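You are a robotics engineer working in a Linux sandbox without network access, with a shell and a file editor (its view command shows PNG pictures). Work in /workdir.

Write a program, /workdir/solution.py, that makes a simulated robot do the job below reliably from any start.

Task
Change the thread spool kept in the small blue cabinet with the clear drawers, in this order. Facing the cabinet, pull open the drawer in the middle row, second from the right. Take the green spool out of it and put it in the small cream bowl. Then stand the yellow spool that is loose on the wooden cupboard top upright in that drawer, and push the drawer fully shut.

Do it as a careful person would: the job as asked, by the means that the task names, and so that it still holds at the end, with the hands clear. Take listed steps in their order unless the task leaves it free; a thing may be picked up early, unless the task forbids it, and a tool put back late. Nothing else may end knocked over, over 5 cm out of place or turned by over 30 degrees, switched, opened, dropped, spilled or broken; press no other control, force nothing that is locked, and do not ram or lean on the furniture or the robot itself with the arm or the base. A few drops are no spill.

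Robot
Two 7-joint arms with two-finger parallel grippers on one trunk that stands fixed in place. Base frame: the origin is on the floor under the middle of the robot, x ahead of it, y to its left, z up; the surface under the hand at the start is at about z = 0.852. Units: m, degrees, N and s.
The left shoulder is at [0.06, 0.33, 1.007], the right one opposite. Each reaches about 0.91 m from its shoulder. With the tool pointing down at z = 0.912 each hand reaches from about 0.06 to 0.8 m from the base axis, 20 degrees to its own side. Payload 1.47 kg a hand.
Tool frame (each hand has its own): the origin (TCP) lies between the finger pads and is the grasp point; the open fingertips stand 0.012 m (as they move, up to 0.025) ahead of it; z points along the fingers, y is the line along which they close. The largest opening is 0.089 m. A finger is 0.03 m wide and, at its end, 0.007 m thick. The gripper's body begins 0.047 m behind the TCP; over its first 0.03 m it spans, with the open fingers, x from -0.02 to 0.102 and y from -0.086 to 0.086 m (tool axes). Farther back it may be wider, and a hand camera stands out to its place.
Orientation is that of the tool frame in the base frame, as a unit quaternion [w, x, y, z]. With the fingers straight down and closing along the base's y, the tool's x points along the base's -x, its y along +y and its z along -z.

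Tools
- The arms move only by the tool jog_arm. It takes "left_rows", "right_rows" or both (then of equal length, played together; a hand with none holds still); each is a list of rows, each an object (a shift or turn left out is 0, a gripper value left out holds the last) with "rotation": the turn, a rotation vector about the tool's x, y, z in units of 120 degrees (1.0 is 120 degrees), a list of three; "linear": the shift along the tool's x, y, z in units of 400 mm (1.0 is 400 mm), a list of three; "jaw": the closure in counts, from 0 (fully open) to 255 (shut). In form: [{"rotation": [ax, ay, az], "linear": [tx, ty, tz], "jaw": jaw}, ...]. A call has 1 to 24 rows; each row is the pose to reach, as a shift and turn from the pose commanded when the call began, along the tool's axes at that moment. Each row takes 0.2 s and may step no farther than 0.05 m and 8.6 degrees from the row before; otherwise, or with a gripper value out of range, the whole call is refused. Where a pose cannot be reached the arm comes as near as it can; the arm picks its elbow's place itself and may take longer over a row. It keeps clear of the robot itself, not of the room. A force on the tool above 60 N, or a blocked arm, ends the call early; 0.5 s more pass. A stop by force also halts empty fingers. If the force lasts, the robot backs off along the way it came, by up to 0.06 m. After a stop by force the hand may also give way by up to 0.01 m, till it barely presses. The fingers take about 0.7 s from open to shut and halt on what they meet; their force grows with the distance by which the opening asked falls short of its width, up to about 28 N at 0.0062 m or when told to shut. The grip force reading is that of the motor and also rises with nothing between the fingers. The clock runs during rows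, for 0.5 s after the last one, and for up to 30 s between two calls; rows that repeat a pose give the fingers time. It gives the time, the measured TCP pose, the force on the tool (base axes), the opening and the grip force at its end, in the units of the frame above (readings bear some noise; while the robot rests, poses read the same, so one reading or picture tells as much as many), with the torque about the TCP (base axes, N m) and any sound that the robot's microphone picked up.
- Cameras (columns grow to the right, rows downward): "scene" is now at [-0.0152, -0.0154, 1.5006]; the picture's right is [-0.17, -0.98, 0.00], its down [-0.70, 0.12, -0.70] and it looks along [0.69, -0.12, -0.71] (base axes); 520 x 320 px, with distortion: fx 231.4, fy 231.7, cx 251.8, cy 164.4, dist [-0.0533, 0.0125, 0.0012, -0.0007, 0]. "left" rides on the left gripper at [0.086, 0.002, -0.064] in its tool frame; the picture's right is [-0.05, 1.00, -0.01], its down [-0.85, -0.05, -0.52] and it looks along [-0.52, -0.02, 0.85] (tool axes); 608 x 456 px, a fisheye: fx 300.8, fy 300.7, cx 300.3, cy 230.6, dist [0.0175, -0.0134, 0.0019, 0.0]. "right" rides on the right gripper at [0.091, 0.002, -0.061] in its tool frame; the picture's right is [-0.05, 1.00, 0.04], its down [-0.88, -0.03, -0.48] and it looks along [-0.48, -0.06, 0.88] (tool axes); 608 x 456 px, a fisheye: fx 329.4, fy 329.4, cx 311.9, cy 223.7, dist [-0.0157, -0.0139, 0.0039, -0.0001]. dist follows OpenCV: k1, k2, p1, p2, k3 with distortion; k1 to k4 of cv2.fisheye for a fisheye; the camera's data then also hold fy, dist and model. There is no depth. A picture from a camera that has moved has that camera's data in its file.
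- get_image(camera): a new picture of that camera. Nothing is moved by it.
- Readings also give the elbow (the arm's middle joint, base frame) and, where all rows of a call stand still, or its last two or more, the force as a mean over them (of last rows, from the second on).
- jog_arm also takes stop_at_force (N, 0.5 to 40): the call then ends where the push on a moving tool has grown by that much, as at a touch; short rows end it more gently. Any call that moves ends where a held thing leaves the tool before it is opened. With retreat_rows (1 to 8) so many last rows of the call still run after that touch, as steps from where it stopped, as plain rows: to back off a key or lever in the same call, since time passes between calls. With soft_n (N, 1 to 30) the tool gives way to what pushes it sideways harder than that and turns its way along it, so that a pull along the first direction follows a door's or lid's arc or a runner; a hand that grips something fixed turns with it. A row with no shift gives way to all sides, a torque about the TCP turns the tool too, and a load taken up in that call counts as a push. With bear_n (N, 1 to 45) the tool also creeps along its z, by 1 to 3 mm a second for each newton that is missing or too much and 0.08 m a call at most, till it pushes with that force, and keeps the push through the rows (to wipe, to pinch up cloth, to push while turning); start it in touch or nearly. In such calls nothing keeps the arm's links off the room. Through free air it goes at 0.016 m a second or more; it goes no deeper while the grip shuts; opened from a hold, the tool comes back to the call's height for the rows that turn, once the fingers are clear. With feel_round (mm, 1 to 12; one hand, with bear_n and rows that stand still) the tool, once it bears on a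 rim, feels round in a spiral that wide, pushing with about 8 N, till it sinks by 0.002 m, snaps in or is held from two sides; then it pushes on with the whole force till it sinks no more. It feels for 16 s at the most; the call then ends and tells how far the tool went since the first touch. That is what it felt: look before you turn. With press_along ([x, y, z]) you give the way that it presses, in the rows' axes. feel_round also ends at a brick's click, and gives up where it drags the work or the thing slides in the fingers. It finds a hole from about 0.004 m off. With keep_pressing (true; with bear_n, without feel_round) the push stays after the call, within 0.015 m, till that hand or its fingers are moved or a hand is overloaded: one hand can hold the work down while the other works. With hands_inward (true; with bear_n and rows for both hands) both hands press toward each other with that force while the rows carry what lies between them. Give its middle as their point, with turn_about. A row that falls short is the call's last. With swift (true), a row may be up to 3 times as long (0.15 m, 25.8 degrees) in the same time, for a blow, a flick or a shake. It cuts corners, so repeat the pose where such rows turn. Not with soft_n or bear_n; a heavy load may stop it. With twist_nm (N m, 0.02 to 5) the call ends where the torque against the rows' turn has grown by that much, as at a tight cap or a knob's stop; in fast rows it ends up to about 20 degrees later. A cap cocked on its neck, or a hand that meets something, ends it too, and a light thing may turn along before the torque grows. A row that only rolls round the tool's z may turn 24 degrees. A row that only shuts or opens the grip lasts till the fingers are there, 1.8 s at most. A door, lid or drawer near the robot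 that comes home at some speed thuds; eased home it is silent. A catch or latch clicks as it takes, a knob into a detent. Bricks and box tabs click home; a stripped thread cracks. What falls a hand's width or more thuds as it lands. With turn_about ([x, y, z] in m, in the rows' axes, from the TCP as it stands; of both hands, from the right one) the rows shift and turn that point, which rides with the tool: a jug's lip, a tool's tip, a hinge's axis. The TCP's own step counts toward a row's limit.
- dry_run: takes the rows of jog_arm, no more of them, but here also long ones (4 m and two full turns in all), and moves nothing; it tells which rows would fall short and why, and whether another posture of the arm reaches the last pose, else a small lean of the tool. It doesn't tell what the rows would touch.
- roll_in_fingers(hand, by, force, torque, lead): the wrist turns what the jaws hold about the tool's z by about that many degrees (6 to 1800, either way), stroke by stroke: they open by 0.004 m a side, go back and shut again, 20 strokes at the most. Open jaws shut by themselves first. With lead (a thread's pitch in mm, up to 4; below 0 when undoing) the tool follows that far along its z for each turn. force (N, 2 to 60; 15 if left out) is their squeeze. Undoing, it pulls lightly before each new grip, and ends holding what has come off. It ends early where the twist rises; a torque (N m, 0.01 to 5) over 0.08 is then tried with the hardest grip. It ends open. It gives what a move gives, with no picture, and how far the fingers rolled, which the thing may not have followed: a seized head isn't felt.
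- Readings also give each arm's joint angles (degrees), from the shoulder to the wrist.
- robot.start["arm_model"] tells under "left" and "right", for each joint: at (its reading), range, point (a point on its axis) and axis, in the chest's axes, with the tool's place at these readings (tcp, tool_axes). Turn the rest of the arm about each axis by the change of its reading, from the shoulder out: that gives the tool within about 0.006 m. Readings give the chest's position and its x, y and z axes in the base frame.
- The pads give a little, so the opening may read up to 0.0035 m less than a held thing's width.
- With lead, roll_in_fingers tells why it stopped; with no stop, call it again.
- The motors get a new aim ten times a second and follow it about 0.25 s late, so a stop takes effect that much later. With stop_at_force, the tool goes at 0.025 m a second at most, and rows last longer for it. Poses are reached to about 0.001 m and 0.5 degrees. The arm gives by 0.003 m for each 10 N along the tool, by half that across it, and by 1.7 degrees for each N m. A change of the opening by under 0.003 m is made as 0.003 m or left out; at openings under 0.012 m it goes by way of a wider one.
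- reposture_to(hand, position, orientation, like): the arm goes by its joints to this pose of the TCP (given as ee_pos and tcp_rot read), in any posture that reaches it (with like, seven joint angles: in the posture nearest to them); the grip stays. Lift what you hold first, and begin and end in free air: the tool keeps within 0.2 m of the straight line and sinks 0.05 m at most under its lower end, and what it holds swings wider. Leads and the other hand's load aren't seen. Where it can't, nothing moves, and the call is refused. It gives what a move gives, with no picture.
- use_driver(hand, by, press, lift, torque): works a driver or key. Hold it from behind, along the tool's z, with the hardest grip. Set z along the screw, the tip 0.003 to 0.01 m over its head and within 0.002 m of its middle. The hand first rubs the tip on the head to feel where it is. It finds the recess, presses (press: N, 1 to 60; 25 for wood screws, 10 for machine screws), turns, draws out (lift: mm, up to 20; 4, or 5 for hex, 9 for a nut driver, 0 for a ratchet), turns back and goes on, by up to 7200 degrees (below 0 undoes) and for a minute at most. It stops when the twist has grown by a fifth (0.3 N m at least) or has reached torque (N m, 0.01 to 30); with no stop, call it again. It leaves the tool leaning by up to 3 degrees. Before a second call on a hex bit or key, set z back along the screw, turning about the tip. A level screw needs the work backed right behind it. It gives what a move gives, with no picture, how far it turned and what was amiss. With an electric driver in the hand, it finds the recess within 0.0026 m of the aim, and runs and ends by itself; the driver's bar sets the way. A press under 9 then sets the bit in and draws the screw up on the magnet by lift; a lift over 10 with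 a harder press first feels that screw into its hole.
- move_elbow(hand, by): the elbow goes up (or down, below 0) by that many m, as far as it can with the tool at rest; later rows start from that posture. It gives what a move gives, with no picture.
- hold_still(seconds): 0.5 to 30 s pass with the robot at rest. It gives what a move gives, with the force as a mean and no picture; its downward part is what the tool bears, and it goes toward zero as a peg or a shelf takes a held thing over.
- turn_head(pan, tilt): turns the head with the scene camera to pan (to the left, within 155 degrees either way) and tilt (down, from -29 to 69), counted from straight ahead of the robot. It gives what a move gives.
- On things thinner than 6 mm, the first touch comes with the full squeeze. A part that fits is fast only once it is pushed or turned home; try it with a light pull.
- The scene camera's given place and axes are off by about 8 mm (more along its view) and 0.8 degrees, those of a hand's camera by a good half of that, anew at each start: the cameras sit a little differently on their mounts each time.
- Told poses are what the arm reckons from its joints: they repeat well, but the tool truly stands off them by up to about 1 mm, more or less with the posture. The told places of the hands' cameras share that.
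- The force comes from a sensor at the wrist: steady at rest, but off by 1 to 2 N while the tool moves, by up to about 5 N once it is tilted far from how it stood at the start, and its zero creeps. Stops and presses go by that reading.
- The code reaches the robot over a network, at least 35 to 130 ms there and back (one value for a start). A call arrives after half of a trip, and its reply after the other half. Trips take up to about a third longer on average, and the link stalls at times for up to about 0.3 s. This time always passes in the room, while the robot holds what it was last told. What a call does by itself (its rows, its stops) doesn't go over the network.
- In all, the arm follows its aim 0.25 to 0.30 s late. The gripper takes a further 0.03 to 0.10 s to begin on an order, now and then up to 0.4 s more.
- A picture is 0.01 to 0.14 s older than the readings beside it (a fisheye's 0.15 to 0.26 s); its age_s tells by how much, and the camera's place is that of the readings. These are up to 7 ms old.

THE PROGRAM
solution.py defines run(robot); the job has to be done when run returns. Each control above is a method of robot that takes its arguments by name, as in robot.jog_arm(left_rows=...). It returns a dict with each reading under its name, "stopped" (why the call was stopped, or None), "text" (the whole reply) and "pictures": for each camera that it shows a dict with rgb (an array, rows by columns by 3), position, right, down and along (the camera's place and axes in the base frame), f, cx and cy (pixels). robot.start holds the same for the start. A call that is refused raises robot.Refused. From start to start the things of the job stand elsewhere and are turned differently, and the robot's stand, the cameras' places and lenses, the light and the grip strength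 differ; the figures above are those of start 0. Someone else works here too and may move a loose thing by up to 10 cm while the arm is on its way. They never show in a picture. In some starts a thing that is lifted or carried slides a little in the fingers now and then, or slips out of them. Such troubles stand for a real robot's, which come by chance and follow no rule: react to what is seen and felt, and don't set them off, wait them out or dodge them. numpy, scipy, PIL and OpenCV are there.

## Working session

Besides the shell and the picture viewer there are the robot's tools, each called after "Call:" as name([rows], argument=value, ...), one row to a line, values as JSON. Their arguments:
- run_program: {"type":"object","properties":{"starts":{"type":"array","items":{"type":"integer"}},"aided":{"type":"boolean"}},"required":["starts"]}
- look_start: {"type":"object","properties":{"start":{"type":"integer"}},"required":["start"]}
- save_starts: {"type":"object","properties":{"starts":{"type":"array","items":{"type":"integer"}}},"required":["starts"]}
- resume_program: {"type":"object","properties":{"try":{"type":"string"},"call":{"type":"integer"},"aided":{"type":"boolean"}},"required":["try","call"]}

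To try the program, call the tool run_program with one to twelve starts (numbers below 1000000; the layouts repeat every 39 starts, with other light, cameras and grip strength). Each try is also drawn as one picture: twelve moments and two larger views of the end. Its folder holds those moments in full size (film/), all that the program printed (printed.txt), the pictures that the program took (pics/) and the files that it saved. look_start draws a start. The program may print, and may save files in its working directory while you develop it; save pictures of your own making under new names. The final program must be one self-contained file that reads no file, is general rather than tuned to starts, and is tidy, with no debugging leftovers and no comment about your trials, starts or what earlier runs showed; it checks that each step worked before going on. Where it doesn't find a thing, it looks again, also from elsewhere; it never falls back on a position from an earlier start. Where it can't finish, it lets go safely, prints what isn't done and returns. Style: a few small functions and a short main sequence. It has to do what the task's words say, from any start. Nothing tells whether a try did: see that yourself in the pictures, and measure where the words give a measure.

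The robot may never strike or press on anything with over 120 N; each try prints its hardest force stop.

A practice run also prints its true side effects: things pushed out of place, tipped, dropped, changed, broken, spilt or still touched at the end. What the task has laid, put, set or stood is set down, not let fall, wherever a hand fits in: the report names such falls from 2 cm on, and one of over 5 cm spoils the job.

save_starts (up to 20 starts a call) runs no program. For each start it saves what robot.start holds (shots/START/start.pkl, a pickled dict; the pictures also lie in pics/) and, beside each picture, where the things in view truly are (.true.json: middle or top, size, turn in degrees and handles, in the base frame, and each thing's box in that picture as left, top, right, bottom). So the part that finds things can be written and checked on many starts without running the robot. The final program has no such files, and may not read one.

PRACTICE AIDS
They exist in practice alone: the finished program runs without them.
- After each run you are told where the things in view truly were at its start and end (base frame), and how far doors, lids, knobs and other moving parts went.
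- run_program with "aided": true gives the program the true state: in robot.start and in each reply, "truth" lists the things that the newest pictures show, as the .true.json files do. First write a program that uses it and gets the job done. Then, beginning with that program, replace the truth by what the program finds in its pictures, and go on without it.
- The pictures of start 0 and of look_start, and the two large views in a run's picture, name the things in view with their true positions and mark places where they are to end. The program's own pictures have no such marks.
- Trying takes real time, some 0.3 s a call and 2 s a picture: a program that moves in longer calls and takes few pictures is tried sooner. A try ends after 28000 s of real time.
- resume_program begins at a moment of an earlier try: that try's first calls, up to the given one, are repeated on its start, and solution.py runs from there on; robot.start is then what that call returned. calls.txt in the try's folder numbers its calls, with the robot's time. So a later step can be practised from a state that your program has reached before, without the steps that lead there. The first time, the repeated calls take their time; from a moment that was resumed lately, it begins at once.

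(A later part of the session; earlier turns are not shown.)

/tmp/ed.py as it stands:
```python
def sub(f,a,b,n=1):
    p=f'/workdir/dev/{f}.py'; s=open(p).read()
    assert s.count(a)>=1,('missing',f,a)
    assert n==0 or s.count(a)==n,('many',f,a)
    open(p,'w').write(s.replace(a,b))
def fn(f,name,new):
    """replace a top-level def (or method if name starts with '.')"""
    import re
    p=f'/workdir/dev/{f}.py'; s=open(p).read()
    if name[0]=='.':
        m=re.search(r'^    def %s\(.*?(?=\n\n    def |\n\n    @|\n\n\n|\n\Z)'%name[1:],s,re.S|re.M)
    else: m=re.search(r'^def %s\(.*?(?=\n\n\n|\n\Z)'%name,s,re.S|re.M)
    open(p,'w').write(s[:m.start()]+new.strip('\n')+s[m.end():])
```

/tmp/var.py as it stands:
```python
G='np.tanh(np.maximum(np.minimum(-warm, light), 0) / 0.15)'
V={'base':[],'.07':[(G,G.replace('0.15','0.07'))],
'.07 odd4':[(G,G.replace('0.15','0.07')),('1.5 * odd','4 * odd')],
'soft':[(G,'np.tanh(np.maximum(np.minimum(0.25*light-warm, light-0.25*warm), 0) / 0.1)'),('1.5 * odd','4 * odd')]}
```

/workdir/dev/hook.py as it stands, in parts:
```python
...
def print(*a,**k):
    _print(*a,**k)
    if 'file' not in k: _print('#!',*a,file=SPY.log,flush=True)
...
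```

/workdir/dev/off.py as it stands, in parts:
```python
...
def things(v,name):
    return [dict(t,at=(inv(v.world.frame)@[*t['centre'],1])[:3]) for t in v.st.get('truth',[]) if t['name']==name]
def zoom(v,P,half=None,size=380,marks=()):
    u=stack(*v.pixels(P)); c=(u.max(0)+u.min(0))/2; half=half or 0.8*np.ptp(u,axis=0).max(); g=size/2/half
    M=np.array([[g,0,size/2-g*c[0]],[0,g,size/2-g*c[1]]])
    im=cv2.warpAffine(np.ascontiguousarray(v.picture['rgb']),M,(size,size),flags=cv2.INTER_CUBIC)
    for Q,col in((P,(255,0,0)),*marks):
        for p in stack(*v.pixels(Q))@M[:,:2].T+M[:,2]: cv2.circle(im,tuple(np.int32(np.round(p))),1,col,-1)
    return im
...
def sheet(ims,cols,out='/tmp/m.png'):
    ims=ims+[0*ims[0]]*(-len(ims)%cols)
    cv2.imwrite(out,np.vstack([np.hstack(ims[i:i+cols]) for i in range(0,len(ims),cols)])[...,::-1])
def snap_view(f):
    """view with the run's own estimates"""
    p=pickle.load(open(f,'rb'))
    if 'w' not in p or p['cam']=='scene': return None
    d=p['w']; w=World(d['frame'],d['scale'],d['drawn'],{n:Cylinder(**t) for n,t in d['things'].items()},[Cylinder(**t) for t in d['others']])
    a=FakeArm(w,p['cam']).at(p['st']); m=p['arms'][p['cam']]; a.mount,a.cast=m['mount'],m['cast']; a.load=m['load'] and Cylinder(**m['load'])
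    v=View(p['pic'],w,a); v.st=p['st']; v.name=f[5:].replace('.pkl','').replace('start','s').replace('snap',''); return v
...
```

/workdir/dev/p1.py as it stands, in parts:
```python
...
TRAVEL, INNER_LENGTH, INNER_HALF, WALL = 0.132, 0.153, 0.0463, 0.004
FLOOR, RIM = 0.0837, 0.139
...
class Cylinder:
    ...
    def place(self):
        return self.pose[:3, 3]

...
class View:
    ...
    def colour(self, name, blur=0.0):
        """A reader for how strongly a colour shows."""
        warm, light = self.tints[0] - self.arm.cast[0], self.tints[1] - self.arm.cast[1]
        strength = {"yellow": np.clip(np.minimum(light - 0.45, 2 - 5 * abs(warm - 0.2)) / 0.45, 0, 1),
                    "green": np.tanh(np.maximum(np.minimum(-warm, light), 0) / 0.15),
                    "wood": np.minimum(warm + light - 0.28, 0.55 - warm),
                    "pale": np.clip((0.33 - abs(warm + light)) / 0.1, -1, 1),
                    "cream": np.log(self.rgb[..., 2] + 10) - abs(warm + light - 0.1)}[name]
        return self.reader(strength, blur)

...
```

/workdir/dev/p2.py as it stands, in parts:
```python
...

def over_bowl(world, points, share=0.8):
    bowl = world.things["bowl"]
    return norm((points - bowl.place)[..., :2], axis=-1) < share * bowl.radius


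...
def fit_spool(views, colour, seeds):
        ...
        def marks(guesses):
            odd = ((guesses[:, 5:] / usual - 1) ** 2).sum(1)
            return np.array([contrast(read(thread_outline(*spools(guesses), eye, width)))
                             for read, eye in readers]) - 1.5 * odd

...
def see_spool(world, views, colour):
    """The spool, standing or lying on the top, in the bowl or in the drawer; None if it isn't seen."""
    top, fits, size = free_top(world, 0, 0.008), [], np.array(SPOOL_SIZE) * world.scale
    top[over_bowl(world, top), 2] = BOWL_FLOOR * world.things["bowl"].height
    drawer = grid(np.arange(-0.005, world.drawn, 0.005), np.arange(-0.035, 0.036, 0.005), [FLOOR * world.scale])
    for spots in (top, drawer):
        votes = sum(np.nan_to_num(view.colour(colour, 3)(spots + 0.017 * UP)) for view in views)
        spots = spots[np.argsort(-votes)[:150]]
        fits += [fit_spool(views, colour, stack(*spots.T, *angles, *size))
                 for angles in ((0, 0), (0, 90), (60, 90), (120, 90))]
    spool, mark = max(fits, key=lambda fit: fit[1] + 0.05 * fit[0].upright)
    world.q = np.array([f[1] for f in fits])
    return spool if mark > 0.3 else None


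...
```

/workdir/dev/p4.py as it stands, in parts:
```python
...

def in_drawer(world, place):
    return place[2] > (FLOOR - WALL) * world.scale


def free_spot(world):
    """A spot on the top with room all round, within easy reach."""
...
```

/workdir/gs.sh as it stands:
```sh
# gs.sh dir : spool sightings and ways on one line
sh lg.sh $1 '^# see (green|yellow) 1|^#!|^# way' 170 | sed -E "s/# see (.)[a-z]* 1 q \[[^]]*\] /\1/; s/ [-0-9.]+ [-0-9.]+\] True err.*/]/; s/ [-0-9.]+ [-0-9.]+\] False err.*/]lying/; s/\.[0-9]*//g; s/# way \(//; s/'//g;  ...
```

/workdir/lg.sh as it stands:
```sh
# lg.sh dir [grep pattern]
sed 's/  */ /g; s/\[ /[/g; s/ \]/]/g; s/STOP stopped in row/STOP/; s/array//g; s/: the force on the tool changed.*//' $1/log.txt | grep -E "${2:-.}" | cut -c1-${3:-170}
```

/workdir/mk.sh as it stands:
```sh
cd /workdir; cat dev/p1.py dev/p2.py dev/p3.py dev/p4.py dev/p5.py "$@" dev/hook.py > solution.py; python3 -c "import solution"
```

```bash
cd /workdir && export OMP_NUM_THREADS=1 OPENBLAS_NUM_THREADS=1; cat > /tmp/e3.py <<'EOF'
exec(open('/tmp/ed.py').read())
sub('p1','0) / 0.15),','0) / 0.07),')
sub('p2','1.5 * odd','4 * odd')
sub('p2','''    spool, mark = max(fits, key=lambda fit: fit[1] + 0.05 * fit[0].upright)
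''','''    inside = in_drawer(world, world.things[colour].place) if colour in world.things else colour == "green"
    spool, mark = max(fits, key=lambda fit: fit[1] + 0.05 * fit[0].upright + 0.12 * (in_drawer(world, fit[0].place) == inside))
''')
sub('p4','''def in_drawer(world, place):
    return place[2] > (FLOOR - WALL) * world.scale


''','')
sub('p2','''def over_bowl(''','''def in_drawer(world, place):
    return place[2] > (FLOOR - WALL) * world.scale


def over_bowl(''')
EOF
python3 /tmp/e3.py; sh mk.sh; cat > /tmp/c8.py <<'EOF'
import sys
from multiprocessing import Pool
exec(open('/workdir/dev/off.py').read())
F=sorted(f for pat in sys.argv[1:] for f in glob.glob(pat+'/snap*'))
def one(f):
    v=snap_view(f)
    if not v or 'bowl' not in v.world.things: return []
    o=[]
    for c in('green','yellow'):
        r=see_spool(v.world,[v],c); T=things(v,'thread spool'); q=v.world.q*100
        t=r and min(T,key=lambda t:norm(t['at']-r.place),default=None)
        if (r and (not t or norm(t['at']-r.place)>.015)) or (not r and q.max()>22): o.append((v.name,c,'HELD'*bool(v.arm.load),np.int32(q),r and np.int32(r.place*1000),t and np.int32(t['at']*1000)))
    return o
with Pool(2) as p: R=sum(p.map(one,F),[])
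print(len(F))
for r in R:
    if not r[2]: print(*r)
EOF
time python3 /tmp/c8.py 'runs/018*' 'runs/024*' 'runs/016*'
```

```text
475
016_s1/12_left green  [27 30 28 28 21 22 16 22] None None
016_s1/20_left green  [68 74 72 72  1  2  2  2] [  34 -238   11] [  72 -190   28]
016_s28/20_right green  [43 60 39 59  5 11  9  7] [ 85 100  11] [128 143  29]
016_s28/23_left green  [23 17 17 11  3  2  2  2] None None
016_s3/20_right green  [13 24 18 23  0  0  1  0] None None
016_s3/21_right green  [16 16 22 19  0  0  0  0] None None
016_s30/26_right green  [58 66 66 66  0  0  0  0] [-83 205  11] [-27 244  30]
016_s7/11_left green  [ 1  1  1  1  1 22 22 22] None None
018_s11/21_right green  [38 41 38 44  0  0  0  0] [-67 284  12] [-36 304  28]
018_s11/22_right green  [50 48 53 48  0  0  0  0] [-82 285  17] [-36 304  28]
018_s23/15_left green  [29 27  9  9 22 14 17 21] None None
018_s23/17_right yellow  [29 17 23 17  4  9  7  5] None None
018_s24/11_left green  [26 25 25 23  1  1  1  1] None None
018_s24/15_left yellow  [34 38 33 33  3  4  0  0] [ 24 170  20] [ 35 181  21]
018_s24/26_left green  [36 44 44 38  4  1  4  3] [200 517  13] [ 38 182  21]
018_s24/29_left yellow  [13 13 22 23  0  0  0  0] None None
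018_s24/34_left green  [27 22 25 34  0  0  0  0] [ 49 -79  12] [132 -58  27]
018_s24/37_left green  [28 36 36 32  5  6  4  3] [147 333  13] [189 426  14]
018_s24/39_left green  [22 29 27 27  0  0  0  0] None None
018_s24/41_left green  [29 28 28 28  6  6  6  6] None None
018_s24/42_left green  [30 27 29 30  2  1  1  2] [138 368  20] [-51   0  96]
018_s31/15_left green  [ 7 10 18 12 10 25  9  7] None None
018_s31/17_left green  [22 13 13 15 22  9  8  9] None None
018_s31/22_left green  [60 49 53 48  6 11  6  6] [101 -52  27] [112 -39  26]
018_s31/24_left green  [25 11 21 19  7  8  8 11] None None
018_s36/19_right yellow  [29 20  4 20  0  0  0  0] None None
024_s24/12_left green  [18 19 18 26  3  6  3  4] None None
024_s24/15_left green  [19 25 29 21 16 23 16 23] None None
024_s24/17_left green  [21 31 25 21 30 20 22 33] [48 34 95] [65 26 96]
024_s24/24_left green  [19 20 24 26  2  3  4  3] None None
024_s24/27_left green  [29 30 34 35  1  1  1  1] [137 364  13] [-51   1  96]
024_s30/24_right green  [59 68 68 68  0  0  0  0] [-83 204  11] [-29 243  29]
real	2m57.287s
user	5m33.262s
sys	0m14.429s
```

```bash
cd /workdir && export OMP_NUM_THREADS=1 OPENBLAS_NUM_THREADS=1; echo "V={'base':[]}" > /tmp/var.py; python3 /tmp/c7.py yellow; python3 /tmp/c7.py green; cat > /tmp/v1.py <<'EOF'
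exec(open('/workdir/dev/off.py').read())
ims=[]
for f,p in (('018_start24/snap26_left',(200,517,13)),('018_start24/snap42_left',(138,368,20)),('024_start24/snap17_left',(48,34,95))):
    v=snap_view('runs/'+f+'.pkl'); ims.append(zoom(v,np.array([p,p])/1000,half=90,size=330))
sheet(ims,3,'/tmp/m.png')
EOF
python3 /tmp/v1.py
```

```text
== base 113 mean [-0.8 -0.4 -0.3 -0.2 77.5 22.1] std [ 1.7  0.7  0.4  0.9  7.3 12.9] 
  lowq [34 58 59 64 65 66 66 68] lowmargin [0 0 0 0 0 0 0 0]
   none 015_s29/21_right [2 2 1 2 0 0 0 0]
   bad 015_s29/22_right [43 50 57 57  0  0  0  0]
   none 017_s15/20_right [5 1 1 1 0 0 0 0]
   none 017_s15/21_right [17  7  7  8  0  0  0  0]
   none 017_s15/22_right [29 16 23 24  0  0  0  0]
   none 017_s19/21_left [16  8  8  8  0  0  0  0]
   none 018_s24/24_left [11 12 18 19  0  0  0  0]
   none 018_s24/25_left [10 11 17 18  0  0  0  0]
   none 018_s24/29_left [13 13 22 23  0  0  0  0]
   none 018_s24/30_left [ 9  9 14 16  0  0  0  0]
== base 140 mean [ 0.1 -0.6  0.4  0.8 73.6 16.5] std [ 1.3  0.6  0.6  1.4 10.3  8.3] 
  lowq [37 38 47 52 52 53 54 54] lowmargin [0 1 2 2 3 3 4 4]
```

View /tmp/m.png

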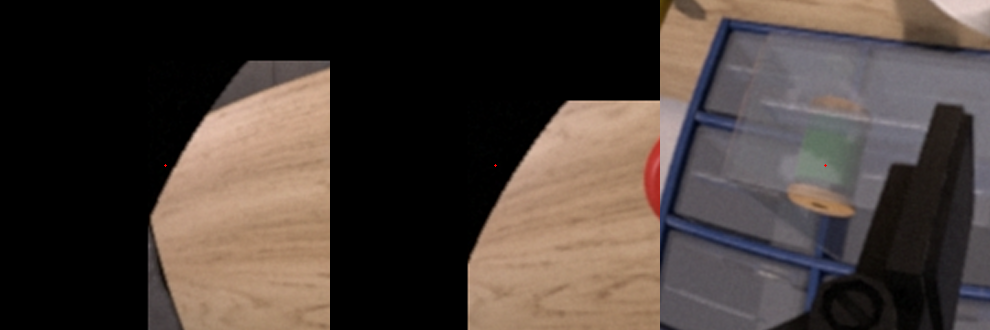

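```bash
cd /workdir && export OMP_NUM_THREADS=1 OPENBLAS_NUM_THREADS=1; python3 - <<'EOF'
exec(open('/tmp/ed.py').read())
sub('p1','0) / 0.07),','0) / 0.07) * (self.rgb[..., 1] > 20),')
EOF
cat > /tmp/v1.py <<'EOF'
exec(open('/workdir/dev/off.py').read())
ims=[]
for f in '015_start29/snap22_right 017_start15/snap21_right 017_start15/snap22_right 018_start24/snap24_left 018_start24/snap29_left 018_start24/snap30_left'.split():
    v=snap_view('runs/'+f+'.pkl'); im=np.ascontiguousarray(v.picture['rgb']); print(f,[np.int32(t['at']*1000) for t in things(v,'thread spool')],v.world.things.get('yellow') and v.world.things['yellow'].place)
    ims.append(cv2.resize(im,None,fx=.6,fy=.6,interpolation=cv2.INTER_AREA))
sheet(ims,3,'/tmp/m.png')
EOF
python3 /tmp/v1.py
```

```text
015_start29/snap22_right [array([ 174, -139,   24], dtype=int32), array([44, -4,  9], dtype=int32)] None
017_start15/snap21_right [array([ 18, 216,  25], dtype=int32), array([196, 473,  19], dtype=int32)] [0.119 0.532 0.021]
017_start15/snap22_right [array([ 18, 216,  25], dtype=int32), array([196, 473,  19], dtype=int32)] [0.119 0.532 0.021]
018_start24/snap24_left [array([132, -58,  27], dtype=int32), array([ 38, 182,  21], dtype=int32)] [0.039 0.185 0.021]
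018_start24/snap29_left [array([132, -58,  27], dtype=int32), array([ 38, 187,  21], dtype=int32)] [0.042 0.187 0.021]
018_start24/snap30_left [array([132, -58,  27], dtype=int32), array([ 38, 187,  21], dtype=int32)] [0.042 0.187 0.021]
```

View /tmp/m.png

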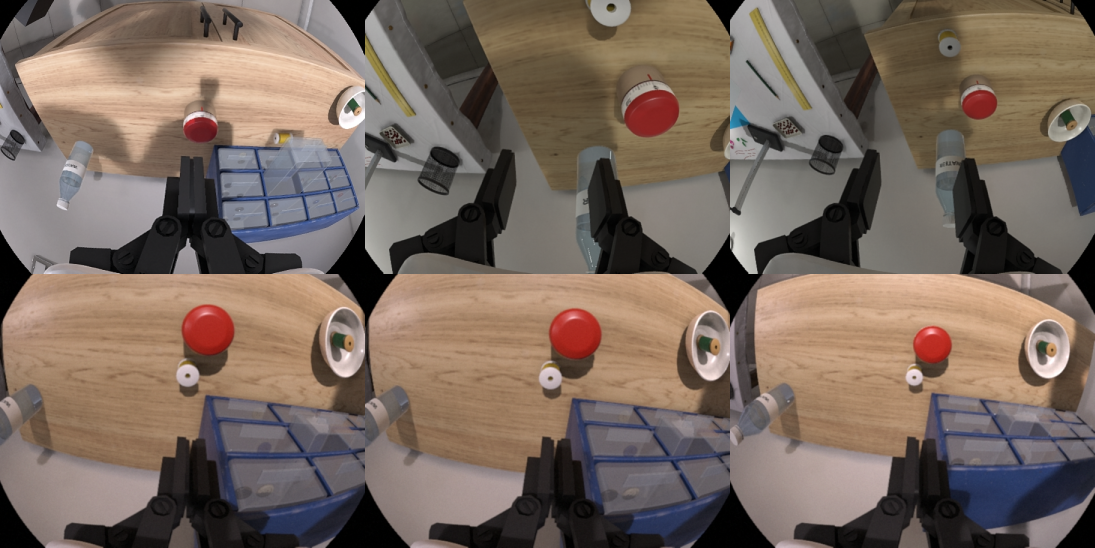

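```bash
cd /workdir && sh mk.sh
```

```text
(no output)
```

Call:
run_program(starts=[51,61,64,66,71,73,74,50], aided=true)

```text
start 51: the program ran to its end; ended at 275 s after 164 calls; force stops 0; side effects: none; picture: runs/025_start51/film.png
truly, at the start (base frame, m): middle third trimmings cabinet drawer middle [0.773, 0.065, 0.838], slid to 0.0 (shut 0.0, open 0.117); small bowl middle [0.602, -0.04, 0.77], turned -91.0 degrees; thread spool middle [0.663, -0.157, 0.769], turned 178.0 degrees; dial middle [0.591, -0.151, 0.795], turned to 0.0 degrees (shut 0.0, open 355.0); drying timer middle [0.591, -0.151, 0.766], turned -95.0 degrees; water bottle cap middle [0.701, -0.407, 0.932], turned -95.0 degrees; water bottle middle [0.701, -0.407, 0.843], turned -95.0 degrees; top right trimmings cabinet drawer middle [0.766, -0.03, 0.901], slid to 0.0 (shut 0.0, open 0.117); button middle [0.735, -0.038, 0.826], turned -135.0 degrees; button middle [0.714, -0.049, 0.763], turned -45.0 degrees; button middle [0.785, -0.016, 0.889], turned -3.0 degrees; middle right trimmings cabinet drawer middle [0.766, -0.03, 0.838], slid to 0.0 (shut 0.0, open 0.117); button middle [0.737, 0.175, 0.889], turned 85.0 degrees
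truly, at the end (base frame, m): middle third trimmings cabinet drawer middle [0.773, 0.065, 0.838], slid to -0.0 (shut 0.0, open 0.117); thread spool middle [0.598, -0.041, 0.776], turned -94.0 degrees; small bowl middle [0.602, -0.04, 0.77], turned -91.0 degrees; thread spool middle [0.758, 0.068, 0.843], turned -158.0 degrees
truly, parts that move: middle third trimmings cabinet drawer slides from 0 (shut) to 117 (open) mm: 0 at the start, 0 to 116.9 on the way, -0 at the end; dial turns from 0 (shut) to 355 (open) degrees: 0 at the start, 0 to 0 on the way, 0 at the end; top right trimmings cabinet drawer slides from 0 (shut) to 117 (open) mm: 0 at the start, 0 to 0 on the way, 0 at the end; middle right trimmings cabinet drawer slides from 0 (shut) to 117 (open) mm: 0 at the start, 0 to 0 on the way, 0 at the end; spotlight switch rocker turns from -7 (shut) to 7 (open) degrees: 7 at the start, 7 to 7 on the way, 7 at the end; top third trimmings cabinet drawer slides from 0 (shut) to 117 (open) mm: 0 at the start, 0 to 0 on the way, 0 at the end; bottom right trimmings cabinet drawer slides from 0 (shut) to 117 (open) mm: 0 at the start, 0 to 0 on the way, 0 at the end; top second trimmings cabinet drawer slides from 0 (shut) to 117 (open) mm: 0 at the start, 0 to 0 on the way, 0 at the end
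The spool is changed and the drawer is shut.
cpu 28 calls 164

start 61: the program ran to its end; ended at 234 s after 140 calls; force stops 0; side effects: none; picture: runs/025_start61/film.png
truly, at the start (base frame, m): middle third trimmings cabinet drawer middle [0.623, 0.26, 0.866], slid to 0.0 (shut 0.0, open 0.12); thread spool middle [0.581, 0.27, 0.873], turned -154.0 degrees; small bowl middle [0.611, -0.077, 0.797], turned -60.0 degrees; thread spool middle [0.52, 0.123, 0.797], turned -99.0 degrees; button middle [0.566, 0.365, 0.919], turned -84.0 degrees; water bottle cap middle [0.642, -0.231, 0.959], turned -84.0 degrees; button middle [0.555, 0.463, 0.919], turned 96.0 degrees; top second trimmings cabinet drawer middle [0.613, 0.358, 0.931], slid to 0.0 (shut 0.0, open 0.12); button middle [0.605, 0.242, 0.919], turned -89.0 degrees; top third trimmings cabinet drawer middle [0.623, 0.26, 0.931], slid to 0.0 (shut 0.0, open 0.12); top left trimmings cabinet drawer middle [0.603, 0.456, 0.931], slid to 0.0 (shut 0.0, open 0.12); button middle [0.595, 0.455, 0.919], turned -44.0 degrees; button middle [0.598, 0.188, 0.919], turned 71.0 degrees; dial middle [0.504, -0.208, 0.822], turned to 0.0 degrees (shut 0.0, open 355.0); middle second trimmings cabinet drawer middle [0.613, 0.358, 0.866], slid to 0.0 (shut 0.0, open 0.12); crayon middle [0.613, 0.333, 0.856], turned 8.0 degrees
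truly, at the end (base frame, m): middle third trimmings cabinet drawer middle [0.623, 0.26, 0.866], slid to -0.0 (shut 0.0, open 0.12); thread spool middle [0.606, -0.078, 0.803], turned -104.0 degrees; small bowl middle [0.611, -0.077, 0.797], turned -60.0 degrees; thread spool middle [0.608, 0.259, 0.873], turned -70.0 degrees; button middle [0.566, 0.365, 0.919], turned -84.0 degrees; button middle [0.555, 0.463, 0.919], turned 96.0 degrees; top second trimmings cabinet drawer middle [0.613, 0.358, 0.931], slid to 0.0 (shut 0.0, open 0.12); water bottle cap middle [0.642, -0.231, 0.959], turned -84.0 degrees
truly, parts that move: middle third trimmings cabinet drawer slides from 0 (shut) to 120 (open) mm: 0 at the start, 0 to 120.4 on the way, -0 at the end; top second trimmings cabinet drawer slides from 0 (shut) to 120 (open) mm: 0 at the start, 0 to 0 on the way, 0 at the end; top third trimmings cabinet drawer slides from 0 (shut) to 120 (open) mm: 0 at the start, 0 to 0 on the way, 0 at the end; top left trimmings cabinet drawer slides from 0 (shut) to 120 (open) mm: 0 at the start, 0 to 0 on the way, 0 at the end; dial turns from 0 (shut) to 355 (open) degrees: 0 at the start, 0 to 0 on the way, 0 at the end; middle second trimmings cabinet drawer slides from 0 (shut) to 120 (open) mm: 0 at the start, 0 to 0 on the way, 0 at the end; top right trimmings cabinet drawer slides from 0 (shut) to 120 (open) mm: 0 at the start, 0 to 0 on the way, 0 at the end; middle right trimmings cabinet drawer slides from 0 (shut) to 120 (open) mm: 0 at the start, 0 to 0 on the way, 0 at the end
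Trying again: the bowl is no longer where it was
The spool is changed and the drawer is shut.
cpu 22 calls 140

start 64: the program ran to its end; ended at 227 s after 141 calls; force stops 0; side effects: none; picture: runs/025_start64/film.png
truly, at the start (base frame, m): middle third trimmings cabinet drawer middle [0.803, 0.13, 0.954], slid to 0.0 (shut 0.0, open 0.134); thread spool middle [0.819, 0.139, 0.961], turned 68.0 degrees; small bowl middle [0.544, -0.097, 0.879], turned 155.0 degrees; thread spool middle [0.779, -0.108, 0.876], turned 132.0 degrees; middle third trimmings cabinet drawer inside top [0.804, 0.13, 0.938], turned -88.0 degrees; button middle [0.746, 0.25, 1.012], turned -88.0 degrees
truly, at the end (base frame, m): middle third trimmings cabinet drawer middle [0.668, 0.125, 0.954], slid to 0.1342 (shut 0.0, open 0.134); thread spool middle [0.543, -0.097, 0.884], turned 47.0 degrees; small bowl middle [0.544, -0.097, 0.879], turned 155.0 degrees; thread spool middle [0.5, 0.039, 0.876], turned 126.0 degrees; middle third trimmings cabinet drawer inside top [0.67, 0.125, 0.938], turned -88.0 degrees
truly, parts that move: middle third trimmings cabinet drawer slides from 0 (shut) to 134 (open) mm: 0 at the start, 0 to 134.2 on the way, 134.2 at the end; dial turns from 0 (shut) to 355 (open) degrees: 0 at the start, 0 to 0 on the way, 0 at the end; spotlight switch rocker turns from -7 (shut) to 7 (open) degrees: 7 at the start, 7 to 7 on the way, 7 at the end; top right trimmings cabinet drawer slides from 0 (shut) to 134 (open) mm: 0 at the start, 0 to 0 on the way, 0 at the end; middle right trimmings cabinet drawer slides from 0 (shut) to 134 (open) mm: 0 at the start, 0 to 0 on the way, 0 at the end; top third trimmings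 cabinet drawer slides from 0 (shut) to 134 (open) mm: 0 at the start, 0 to 0 on the way, 0 at the end; bottom right trimmings cabinet drawer slides from 0 (shut) to 134 (open) mm: 0 at the start, 0 to 0 on the way, 0 at the end; bottom third trimmings cabinet drawer slides from 0 (shut) to 134 (open) mm: 0 at the start, 0 to 0 on the way, 0 at the end
Trying again: the yellow spool is no longer where it was
Trying again: it found no way there; nothing moved
Trying again: it found no way there; nothing moved
Trying again: it found no way there; nothing moved
Trying again: it found no way there; nothing moved
Trying again: it found no way there; nothing moved
Trying again: it found no way there; nothing moved
Trying again: it found no way there; nothing moved
Trying again: it found no way there; nothing moved
Trying again: it found no way there; nothing moved
Not done: stand the yellow spool in the drawer; shut the drawer
cpu 24 calls 141

start 66: the program ran to its end; ended at 200 s after 122 calls; force stops 0; side effects: none; picture: runs/025_start66/film.png
truly, at the start (base frame, m): middle third trimmings cabinet drawer middle [0.633, 0.168, 0.926], slid to 0.0256 (shut 0.0, open 0.129); thread spool middle [0.636, 0.184, 0.934], turned 72.0 degrees; small bowl middle [0.392, 0.119, 0.855], turned -2.0 degrees; thread spool middle [0.364, -0.298, 0.853], turned 76.0 degrees; middle third trimmings cabinet drawer inside top [0.635, 0.168, 0.911], turned -90.0 degrees; button middle [0.618, 0.094, 0.982], turned -84.0 degrees; top right trimmings cabinet drawer middle [0.659, 0.063, 0.996], slid to 0.0 (shut 0.0, open 0.129); water bottle cap middle [0.627, -0.356, 1.039], turned -90.0 degrees; button middle [0.669, 0.077, 0.982], turned -52.0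 degrees; dial middle [0.482, -0.359, 0.879], turned to 0.0 degrees (shut 0.0, open 355.0); button middle [0.631, 0.177, 0.982], turned -17.0 degrees; button middle [0.607, 0.391, 0.982], turned 90.0 degrees; middle right trimmings cabinet drawer middle [0.659, 0.063, 0.926], slid to 0.0 (shut 0.0, open 0.129); button middle [0.642, 0.3, 0.982], turned -84.0 degrees; button middle [0.65, 0.074, 0.913], turned -72.0 degrees; top second trimmings cabinet drawer middle [0.658, 0.274, 0.996], slid to 0.0 (shut 0.0, open 0.129)
truly, at the end (base frame, m): middle third trimmings cabinet drawer middle [0.658, 0.169, 0.926], slid to -0.0 (shut 0.0, open 0.129); thread spool middle [0.394, 0.118, 0.86], turned 58.0 degrees; small bowl middle [0.393, 0.118, 0.855], turned -2.0 degrees; thread spool middle [0.634, 0.169, 0.934], turned 123.0 degrees; water bottle cap middle [0.627, -0.356, 1.039], turned -90.0 degrees; button middle [0.607, 0.391, 0.982], turned 90.0 degrees; dial middle [0.482, -0.359, 0.879], turned to 0.0 degrees (shut 0.0, open 355.0); button middle [0.642, 0.3, 0.982], turned -84.0 degrees; top left trimmings cabinet drawer middle [0.657, 0.379, 0.996], slid to 0.0 (shut 0.0, open 0.129); top second trimmings cabinet drawer middle [0.658, 0.274, 0.996], slid to 0.0 (shut 0.0, open 0.129); button middle [0.631, 0.177, 0.982], turned -17.0 degrees; drying timer middle [0.482, -0.359, 0.848], turned -90.0 degrees
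truly, parts that move: middle third trimmings cabinet drawer slides from 0 (shut) to 129 (open) mm: 25.6 at the start, 0 to 128.7 on the way, -0 at the end; top right trimmings cabinet drawer slides from 0 (shut) to 129 (open) mm: 0 at the start, 0 to 0 on the way, 0 at the end; dial turns from 0 (shut) to 355 (open) degrees: 0 at the start, 0 to 0 on the way, 0 at the end; middle right trimmings cabinet drawer slides from 0 (shut) to 129 (open) mm: 0 at the start, 0 to 0 on the way, 0 at the end; top second trimmings cabinet drawer slides from 0 (shut) to 129 (open) mm: 0 at the start, 0 to 0 on the way, 0 at the end; top third trimmings cabinet drawer slides from 0 (shut) to 129 (open) mm: 0 at the start, 0 to 0 on the way, 0 at the end; top left trimmings cabinet drawer slides from 0 (shut) to 129 (open) mm: 0 at the start, 0 to 0 on the way, 0 at the end; spotlight switch rocker turns from -7 (shut) to 7 (open) degrees: 7 at the start, 7 to 7 on the way, 7 at the end
The spool is changed and the drawer is shut.
cpu 23 calls 122

start 71: the program ran to its end; ended at 283 s after 160 calls; force stops 0; side effects: none; picture: runs/025_start71/film.png
truly, at the start (base frame, m): middle third trimmings cabinet drawer middle [0.669, 0.143, 0.956], slid to 0.0265 (shut 0.0, open 0.133); thread spool middle [0.698, 0.111, 0.963], turned 127.0 degrees; small bowl middle [0.455, 0.331, 0.88], turned 106.0 degrees; thread spool middle [0.41, 0.178, 0.879], turned -179.0 degrees; middle third trimmings cabinet drawer inside top [0.671, 0.143, 0.941], turned -89.0 degrees; dial middle [0.517, -0.147, 0.908], turned to 0.0 degrees (shut 0.0, open 355.0); button middle [0.668, 0.022, 1.014], turned -68.0 degrees; drying timer middle [0.517, -0.147, 0.875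], turned -89.0 degrees; top right trimmings cabinet drawer middle [0.698, 0.035, 1.028], slid to 0.0 (shut 0.0, open 0.133); button middle [0.674, 0.114, 1.014], turned -129.0 degrees; button middle [0.699, 0.065, 1.014], turned -46.0 degrees; top third trimmings cabinet drawer middle [0.696, 0.143, 1.028], slid to 0.0 (shut 0.0, open 0.133); middle right trimmings cabinet drawer middle [0.698, 0.035, 0.956], slid to 0.0 (shut 0.0, open 0.133); button middle [0.682, 0.165, 1.014], turned -18.0 degrees; button middle [0.694, 0.04, 0.943], turned -129.0 degrees; button middle [0.732, 0.023, 1.014], turned -9.0 degrees
truly, at the end (base frame, m): middle third trimmings cabinet drawer middle [0.696, 0.143, 0.956], slid to -0.0 (shut 0.0, open 0.133); thread spool middle [0.451, 0.329, 0.886], turned -40.0 degrees; small bowl middle [0.456, 0.331, 0.88], turned 106.0 degrees; thread spool middle [0.668, 0.141, 0.963], turned 176.0 degrees; button middle [0.639, 0.371, 1.014], turned -89.0 degrees; water bottle cap middle [0.672, -0.398, 1.069], turned -89.0 degrees; button middle [0.658, 0.251, 1.014], turned -53.0 degrees; button middle [0.675, 0.275, 1.014], turned -21.0 degrees; top left trimmings cabinet drawer middle [0.691, 0.36, 1.028], slid to 0.0 (shut 0.0, open 0.133); dial middle [0.517, -0.147, 0.908], turned to 0.0 degrees (shut 0.0, open 355.0); top second trimmings cabinet drawer middle [0.693, 0.252, 1.028], slid to 0.0 (shut 0.0, open 0.133)
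truly, parts that move: middle third trimmings cabinet drawer slides from 0 (shut) to 133 (open) mm: 26.5 at the start, -0 to 132.6 on the way, -0 at the end; dial turns from 0 (shut) to 355 (open) degrees: 0 at the start, 0 to 0 on the way, 0 at the end; top right trimmings cabinet drawer slides from 0 (shut) to 133 (open) mm: 0 at the start, 0 to 0 on the way, 0 at the end; top third trimmings cabinet drawer slides from 0 (shut) to 133 (open) mm: 0 at the start, 0 to 0 on the way, 0 at the end; middle right trimmings cabinet drawer slides from 0 (shut) to 133 (open) mm: 0 at the start, 0 to 0 on the way, 0 at the end; spotlight switch rocker turns from -7 (shut) to 7 (open) degrees: 7 at the start, 7 to 7 on the way, 7 at the end; top left trimmings cabinet drawer slides from 0 (shut) to 133 (open) mm: 0 at the start, 0 to 0 on the way, 0 at the end; top second trimmings cabinet drawer slides from 0 (shut) to 133 (open) mm: 0 at the start, 0 to 0 on the way, 0 at the end
The spool is changed and the drawer is shut.
cpu 31 calls 160

start 73: the program ran to its end; ended at 221 s after 131 calls; force stops 0; side effects: none; picture: runs/025_start73/film.png
truly, at the start (base frame, m): middle third trimmings cabinet drawer middle [0.695, 0.096, 0.874], slid to 0.0 (shut 0.0, open 0.121); thread spool middle [0.69, 0.099, 0.881], turned -167.0 degrees; small bowl middle [0.493, 0.143, 0.805], turned -62.0 degrees; thread spool middle [0.473, -0.089, 0.804], turned 70.0 degrees; middle third trimmings cabinet drawer inside top [0.697, 0.096, 0.86], turned -91.0 degrees; dial middle [0.521, -0.205, 0.83], turned to 0.0 degrees (shut 0.0, open 355.0); button middle [0.65, 0.307, 0.927], turned -91.0 degrees; button middle [0.657, -0.009, 0.927], turned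 -100.0 degrees; drying timer middle [0.521, -0.205, 0.8], turned -91.0 degrees; button middle [0.671, 0.21, 0.927], turned -81.0 degrees; button middle [0.667, 0.029, 0.927], turned -68.0 degrees; button middle [0.689, 0.295, 0.927], turned -51.0 degrees; top right trimmings cabinet drawer middle [0.694, -0.003, 0.94], slid to 0.0 (shut 0.0, open 0.121); top left trimmings cabinet drawer middle [0.697, 0.295, 0.94], slid to 0.0 (shut 0.0, open 0.121); button middle [0.677, 0.165, 0.927], turned -27.0 degrees; top second trimmings cabinet drawer middle [0.696, 0.195, 0.94], slid to 0.0 (shut 0.0, open 0.121)
truly, at the end (base frame, m): middle third trimmings cabinet drawer middle [0.695, 0.096, 0.874], slid to -0.0 (shut 0.0, open 0.121); thread spool middle [0.491, 0.143, 0.811], turned -178.0 degrees; small bowl middle [0.493, 0.143, 0.805], turned -62.0 degrees; thread spool middle [0.678, 0.095, 0.881], turned 100.0 degrees; water bottle cap middle [0.655, -0.399, 0.984], turned -91.0 degrees
truly, parts that move: middle third trimmings cabinet drawer slides from 0 (shut) to 121 (open) mm: 0 at the start, 0 to 121.5 on the way, -0 at the end; dial turns from 0 (shut) to 355 (open) degrees: 0 at the start, 0 to 0 on the way, 0 at the end; top right trimmings cabinet drawer slides from 0 (shut) to 121 (open) mm: 0 at the start, 0 to 0 on the way, 0 at the end; top left trimmings cabinet drawer slides from 0 (shut) to 121 (open) mm: 0 at the start, 0 to 0 on the way, 0 at the end; top second trimmings cabinet drawer slides from 0 (shut) to 121 (open) mm: 0 at the start, 0 to 0 on the way, 0 at the end; middle right trimmings cabinet drawer slides from 0 (shut) to 121 (open) mm: 0 at the start, 0 to 0 on the way, 0 at the end; top third trimmings cabinet drawer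 slides from 0 (shut) to 121 (open) mm: 0 at the start, 0 to 0 on the way, 0 at the end; spotlight switch rocker turns from -7 (shut) to 7 (open) degrees: 7 at the start, 7 to 7 on the way, 7 at the end
Trying again: the yellow spool is no longer where it was
The spool is changed and the drawer is shut.
cpu 27 calls 131

start 74: the program ran to its end; ended at 475 s after 262 calls; force stops 0; side effects: none; picture: runs/025_start74/film.png
truly, at the start (base frame, m): middle third trimmings cabinet drawer middle [0.695, 0.118, 0.931], slid to 0.0 (shut 0.0, open 0.13); small bowl middle [0.621, -0.188, 0.857], turned -97.0 degrees; thread spool middle [0.378, -0.413, 0.857], turned -105.0 degrees; dial middle [0.468, -0.338, 0.883], turned to 0.0 degrees (shut 0.0, open 355.0); water bottle cap middle [0.608, -0.405, 1.043], turned -96.0 degrees; drying timer middle [0.468, -0.338, 0.852], turned -96.0 degrees; water bottle middle [0.608, -0.405, 0.941], turned -96.0 degrees; button middle [0.657, 0.001, 0.987], turned -88.0 degrees; top right trimmings cabinet drawer middle [0.685, 0.012, 1.001], slid to 0.0 (shut 0.0, open 0.13); middle right trimmings cabinet drawer middle [0.685, 0.012, 0.931], slid to 0.0 (shut 0.0, open 0.13); button middle [0.667, 0.101, 0.987], turned -85.0 degrees; bottom right trimmings cabinet drawer middle [0.685, 0.012, 0.861], slid to 0.0 (shut 0.0, open 0.13)
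truly, at the end (base frame, m): middle third trimmings cabinet drawer middle [0.584, 0.129, 0.931], slid to 0.1117 (shut 0.0, open 0.13); thread spool middle [0.526, 0.103, 0.939], turned -89.0 degrees; small bowl middle [0.621, -0.188, 0.857], turned -97.0 degrees; thread spool middle [0.378, -0.413, 0.857], turned -105.0 degrees; middle third trimmings cabinet drawer inside top [0.586, 0.129, 0.916], turned -96.0 degrees; water bottle cap middle [0.608, -0.405, 1.043], turned -96.0 degrees; dial middle [0.468, -0.338, 0.883], turned to 0.0 degrees (shut 0.0, open 355.0); drying timer middle [0.468, -0.338, 0.852], turned -96.0 degrees; button middle [0.667, 0.346, 0.987], turned -96.0 degrees; button middle [0.657, 0.241, 0.987], turned -96.0 degrees; water bottle middle [0.608, -0.405, 0.941], turned -96.0 degrees
truly, parts that move: middle third trimmings cabinet drawer slides from 0 (shut) to 130 (open) mm: 0 at the start, 0 to 129.6 on the way, 111.7 at the end; dial turns from 0 (shut) to 355 (open) degrees: 0 at the start, 0 to 0 on the way, 0 at the end; top right trimmings cabinet drawer slides from 0 (shut) to 130 (open) mm: 0 at the start, 0 to 0 on the way, 0 at the end; middle right trimmings cabinet drawer slides from 0 (shut) to 130 (open) mm: 0 at the start, 0 to 0 on the way, 0 at the end; bottom right trimmings cabinet drawer slides from 0 (shut) to 130 (open) mm: 0 at the start, 0 to 0 on the way, 0 at the end; top left trimmings cabinet drawer slides from 0 (shut) to 130 (open) mm: 0 at the start, 0 to 0 on the way, 0 at the end; top second trimmings cabinet drawer slides from 0 (shut) to 130 (open) mm: 0 at the start, 0 to 0 on the way, 0 at the end; spotlight switch rocker turns from -7 (shut) to 7 (open) degrees: 7 at the start, 7 to 7 on the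 way, 7 at the end
Trying again: the fingers did not get round the green spool
Trying again: the fingers did not get round the green spool
Trying again: the fingers did not get round the green spool
Trying again: the fingers did not get round the green spool
Trying again: the fingers did not get round the green spool
Not done: put the green spool in the bowl; stand the yellow spool in the drawer; shut the drawer
cpu 54 calls 262

start 50: the program ran to its end; ended at 270 s after 155 calls; force stops 0; side effects: none; picture: runs/025_start50/film.png
truly, at the start (base frame, m): middle third trimmings cabinet drawer middle [0.606, 0.166, 0.823], slid to 0.0 (shut 0.0, open 0.116); small bowl middle [0.601, -0.141, 0.757], turned 93.0 degrees; thread spool middle [0.396, -0.294, 0.757], turned 151.0 degrees; button middle [0.552, 0.268, 0.874], turned -85.0 degrees; button middle [0.543, 0.362, 0.874], turned -85.0 degrees; top left trimmings cabinet drawer middle [0.589, 0.355, 0.886], slid to 0.0 (shut 0.0, open 0.116); top second trimmings cabinet drawer middle [0.597, 0.261, 0.886], slid to 0.0 (shut 0.0, open 0.116); button middle [0.57, 0.191, 0.874], turned -53.0 degrees; middle left trimmings cabinet drawer middle [0.589, 0.355, 0.823], slid to 0.0 (shut 0.0, open 0.116); top third trimmings cabinet drawer middle [0.606, 0.166, 0.886], slid to 0.0 (shut 0.0, open 0.116); middle second trimmings cabinet drawer middle [0.597, 0.261, 0.823], slid to 0.0 (shut 0.0, open 0.116); crayon middle [0.598, 0.273, 0.814], turned 4.0 degrees; button middle [0.587, 0.136, 0.874], turned -78.0 degrees; bottom left trimmings cabinet drawer middle [0.589, 0.355, 0.761], slid to 0.0 (shut 0.0, open 0.116); bottom second trimmings cabinet drawer middle [0.597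, 0.261, 0.761], slid to 0.0 (shut 0.0, open 0.116); water bottle cap middle [0.617, -0.308, 0.906], turned -85.0 degrees
truly, at the end (base frame, m): middle third trimmings cabinet drawer middle [0.606, 0.166, 0.823], slid to -0.0 (shut 0.0, open 0.116); thread spool middle [0.599, -0.142, 0.764], turned -6.0 degrees; small bowl middle [0.601, -0.141, 0.757], turned 93.0 degrees; thread spool middle [0.581, 0.164, 0.831], turned -177.0 degrees; button middle [0.543, 0.362, 0.874], turned -85.0 degrees
truly, parts that move: middle third trimmings cabinet drawer slides from 0 (shut) to 116 (open) mm: 0 at the start, 0 to 115.9 on the way, -0 at the end; top left trimmings cabinet drawer slides from 0 (shut) to 116 (open) mm: 0 at the start, 0 to 0 on the way, 0 at the end; top second trimmings cabinet drawer slides from 0 (shut) to 116 (open) mm: 0 at the start, 0 to 0 on the way, 0 at the end; middle left trimmings cabinet drawer slides from 0 (shut) to 116 (open) mm: 0 at the start, 0 to 0 on the way, 0 at the end; top third trimmings cabinet drawer slides from 0 (shut) to 116 (open) mm: 0 at the start, 0 to 0 on the way, 0 at the end; middle second trimmings cabinet drawer slides from 0 (shut) to 116 (open) mm: 0 at the start, 0 to 0 on the way, 0 at the end; bottom left trimmings cabinet drawer slides from 0 (shut) to 116 (open) mm: 0 at the start, 0 to 0 on the way, 0 at the end; bottom second trimmings cabinet drawer slides from 0 (shut) to 116 (open) mm: 0 at the start, 0 to 0 on the way, 0 at the end
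The spool is changed and the drawer is shut.
cpu 29 calls 155
```

```bash
cd /workdir && for s in 64 74 71 51; do sh gs.sh runs/025_start$s | sed 's/TA: it found no way there; nothing moved|//g'; done; sh lg.sh runs/025_start64 | grep -B14 -m1 REFUSED | cut -c1-150; echo; sh lg.sh runs/025_start74 | grep -B12 -m1 "did not get" | cut -c1-170
```

```text
L 0, 35 gap 6|g[35 -8 106]|g[35 -8 107]|L 0, 20 gap 8|g[34 -9 107]|L -20, 20 gap 12|g[188 216 32]|y[-48 236 22]|R 30, 20 gap 12|y[-99 205 22]|TA: the yellow spool is no longer where it was|y[-99 205 21]|y[-99 205 22]|R 60, 40 gap 9|y[-99 204 22]|R -1, 40 gap 12|R -1, 40 gap 12|R -1, 40 gap 12|R -1, 40 gap 12|R -1, 40 gap 12|R -1, 40 gap 12|R -1, 40 gap 12|R -1, 40 gap 12|R -1, 40 gap 12|R 59, 40 gap 12|Not done: stand the yellow spool in the drawer; shut the drawer|cpu 24 calls 141|
L 0, 35 gap 6|g[21 27 104]|g[22 27 104]|L 0, 20 gap 3|g[48 31 105]|L 0, 20 gap 5|g[99 31 104]|g[97 31 103]|L 0, 0 gap 5|g[59 30 104]|L 0, 15 gap 5|gNone None|gNone None|gNone None|g[107 30 103]|g[108 31 103]|L 0, 0 gap 6|g[93 31 104]|L -90, 20 gap 2|g[93 30 104]|TA: the fingers did not get round the green spool|g[93 31 104]|L -90, 20 gap 2|g[92 31 104]|TA: the fingers did not get round the green spool|g[90 31 103]|L -90, 20 gap 4|g[91 30 104]|TA: the fingers did not get round the green spool|g[91 31 103]|L -90, 20 gap 4|g[91 30 104]|TA: the fingers did not get round the green spool|g[90 31 104]|L -90, 20 gap 4|g[90 30 105]|TA: the fingers did not get round the green spool|Not done: put the green spool in the bowl; stand the yellow spool in the drawer; shut the drawer|cpu 54 calls 262|
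L 0, 35 gap 12|g[23 32 105]|g[22 31 106]|L 0, 20 gap 3|g[36 32 106]|L 0, 20 gap 5|g[63 32 105]|L -75, 50 gap 2|g[65 32 105]|L -50, 50 gap 6|g[163 -192 32]|y[204 -41 21]|L -45, 10 gap 12|y[204 -42 21]|L -51, 10 gap 12|y[77 1 105]|R 0, 35 gap 6|The spool is changed and the drawer is shut|cpu 31 calls 160|
R 0, 35 gap 7|g[6 12 93]|g[5 11 94]|R 160, -38 gap 4|g[40 13 93]|R -30, 20 gap 3|g[41 11 93]|R 9, 20 gap 9|g[99 119 29]|y[22 230 19]|R 0, 0 gap 12|y[22 230 19]|R 24, 0 gap 11|y[67 -0 93]|R 0, 35 gap 4|The spool is changed and the drawer is shut|cpu 28 calls 164|
108 SNAP 22 right
# see yellow 1 q [83 41 46 44 0 0 0 0] [-99.4 205. 22.1 14.6 44.2] True err [-1.5 -1. -0.2 0.6 -0.8] 0
# way ('right', ([60, 40]), 'gap 9.6 mark -14.0')
109 179.9 jog r j120 [-51.1 258.4 174.2] [45 25] F [0.1 0.3 0.3] op 48.4 q[11 44 0 50 15 65 140] 
110 181.2 rep r [-64.5 213.4 200.9] [60 40] F [0.3 0.2 0.] op 48.4 dq 1 
111 185.5 jog r 10 [-95. 214.4 113.4] [60 40] F [0.2 0.2 0.3] op 48.4 q[10 57 1 43 35 57 115] 
113 SNAP 23 right
# see yellow 1 q [87 57 50 55 0 0 0 0] [-99.2 204.5 22.9 14.6 45.8] True err [-1.3 -1.4 0.7 0.6 0.8] 0
114 190.4 jog r 5 [-93.9 213.8 54.1] [60 40] F [0.1 0.1 0.1] op 48.4 q[10 59 2 49 36 51 110] 
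115 191.4 jog r j255 [-93.9 213.8 54.2] [60 40] F [0.1 0.1 0.3] op 27.6 q[10 59 2 49 36 51 110] load [0.9 0.8 0.3] tilt 0 
116 193.4 jog r [-93.6 213.3 113.8] [60 40] F [0.3 0.2 -0.1] op 27.6 q[10 57 1 43 34 57 115] load [-0.1 1.3 0.6] tilt 0 
117 195.6 jog r [-64.2 214.8 200.6] [60 40] F [0.1 0.1 -0.1] op 27.6 q[10 46 0 48 34 61 118] load [0.6 0.9 -0.2] tilt 1 
# way ('right', ([-1, 40]), 'gap 12.0 mark -4.5')
118 196.9 rep r [-38.4 218.5 358.] [69 47] F [0.4 0.4 -0.1] op 27.6 dq 0 load [0.3 1.5 0.4] tilt 12 
119 reposture_to REFUSED it found no way there; nothing moved

# see green 1 q [28 36 47 46 57 29 26 28] [93.6 31.3 104. 14. 45.3] True err [0.4 0.8 0.9 -0.5 -1.7] 0
# way ('left', ([-90, 20]), 'gap 2.1 mark -15.3')
170 303.0 jog l j158 [128.8 33.4 229.2] [0 15] F [-0.5 1.8 0.2] op 33.2 q[30 -10 0 116 -7 60 -152] 
171 305.4 rep l [128. 17.7 222.9] [90 -5] F [-0.4 1. 0.4] op 33.2 dq 2 
172 307.9 rep l [127.2 7. 221.] [-179 -3] F [-0.4 0.5 0.4] op 33.2 dq 4 
173 310.3 rep l [123.7 0.9 226.4] [-90 20] F [-0.4 0.5 0.2] op 33.2 dq 5 
174 312.9 jog l 10 [93.1 -0.3 186.9] [-90 20] F [-0.4 0.4 0.9] op 33.2 q[9 1 4 108 21 68 91] 
176 SNAP 30 left
# see green 1 q [35 41 30 41 86 60 60 51] [93.5 30.8 104.4 14.3 46.1] True err [0.3 0.3 1.3 -0.2 -0.9] 0
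177 316.8 jog l 5 [93.3 9. 163.] [-90 20] F [-0.3 0.5 1.4] op 33.2 q[10 2 5 110 21 64 90] STOP 3 (left hand)
178 318.0 jog l [93.8 -0.6 186.8] [-90 20] F [-0.3 -0.1 0.2] op 33.2 q[9 1 4 108 21 68 91] 
179 319.6 jog l [123.8 0.7 226.1] [-90 20] F [-0.4 0.1 0.3] op 33.2 q[9 -4 4 109 21 73 93] 
#! Trying again: the fingers did not get round the green spool
```

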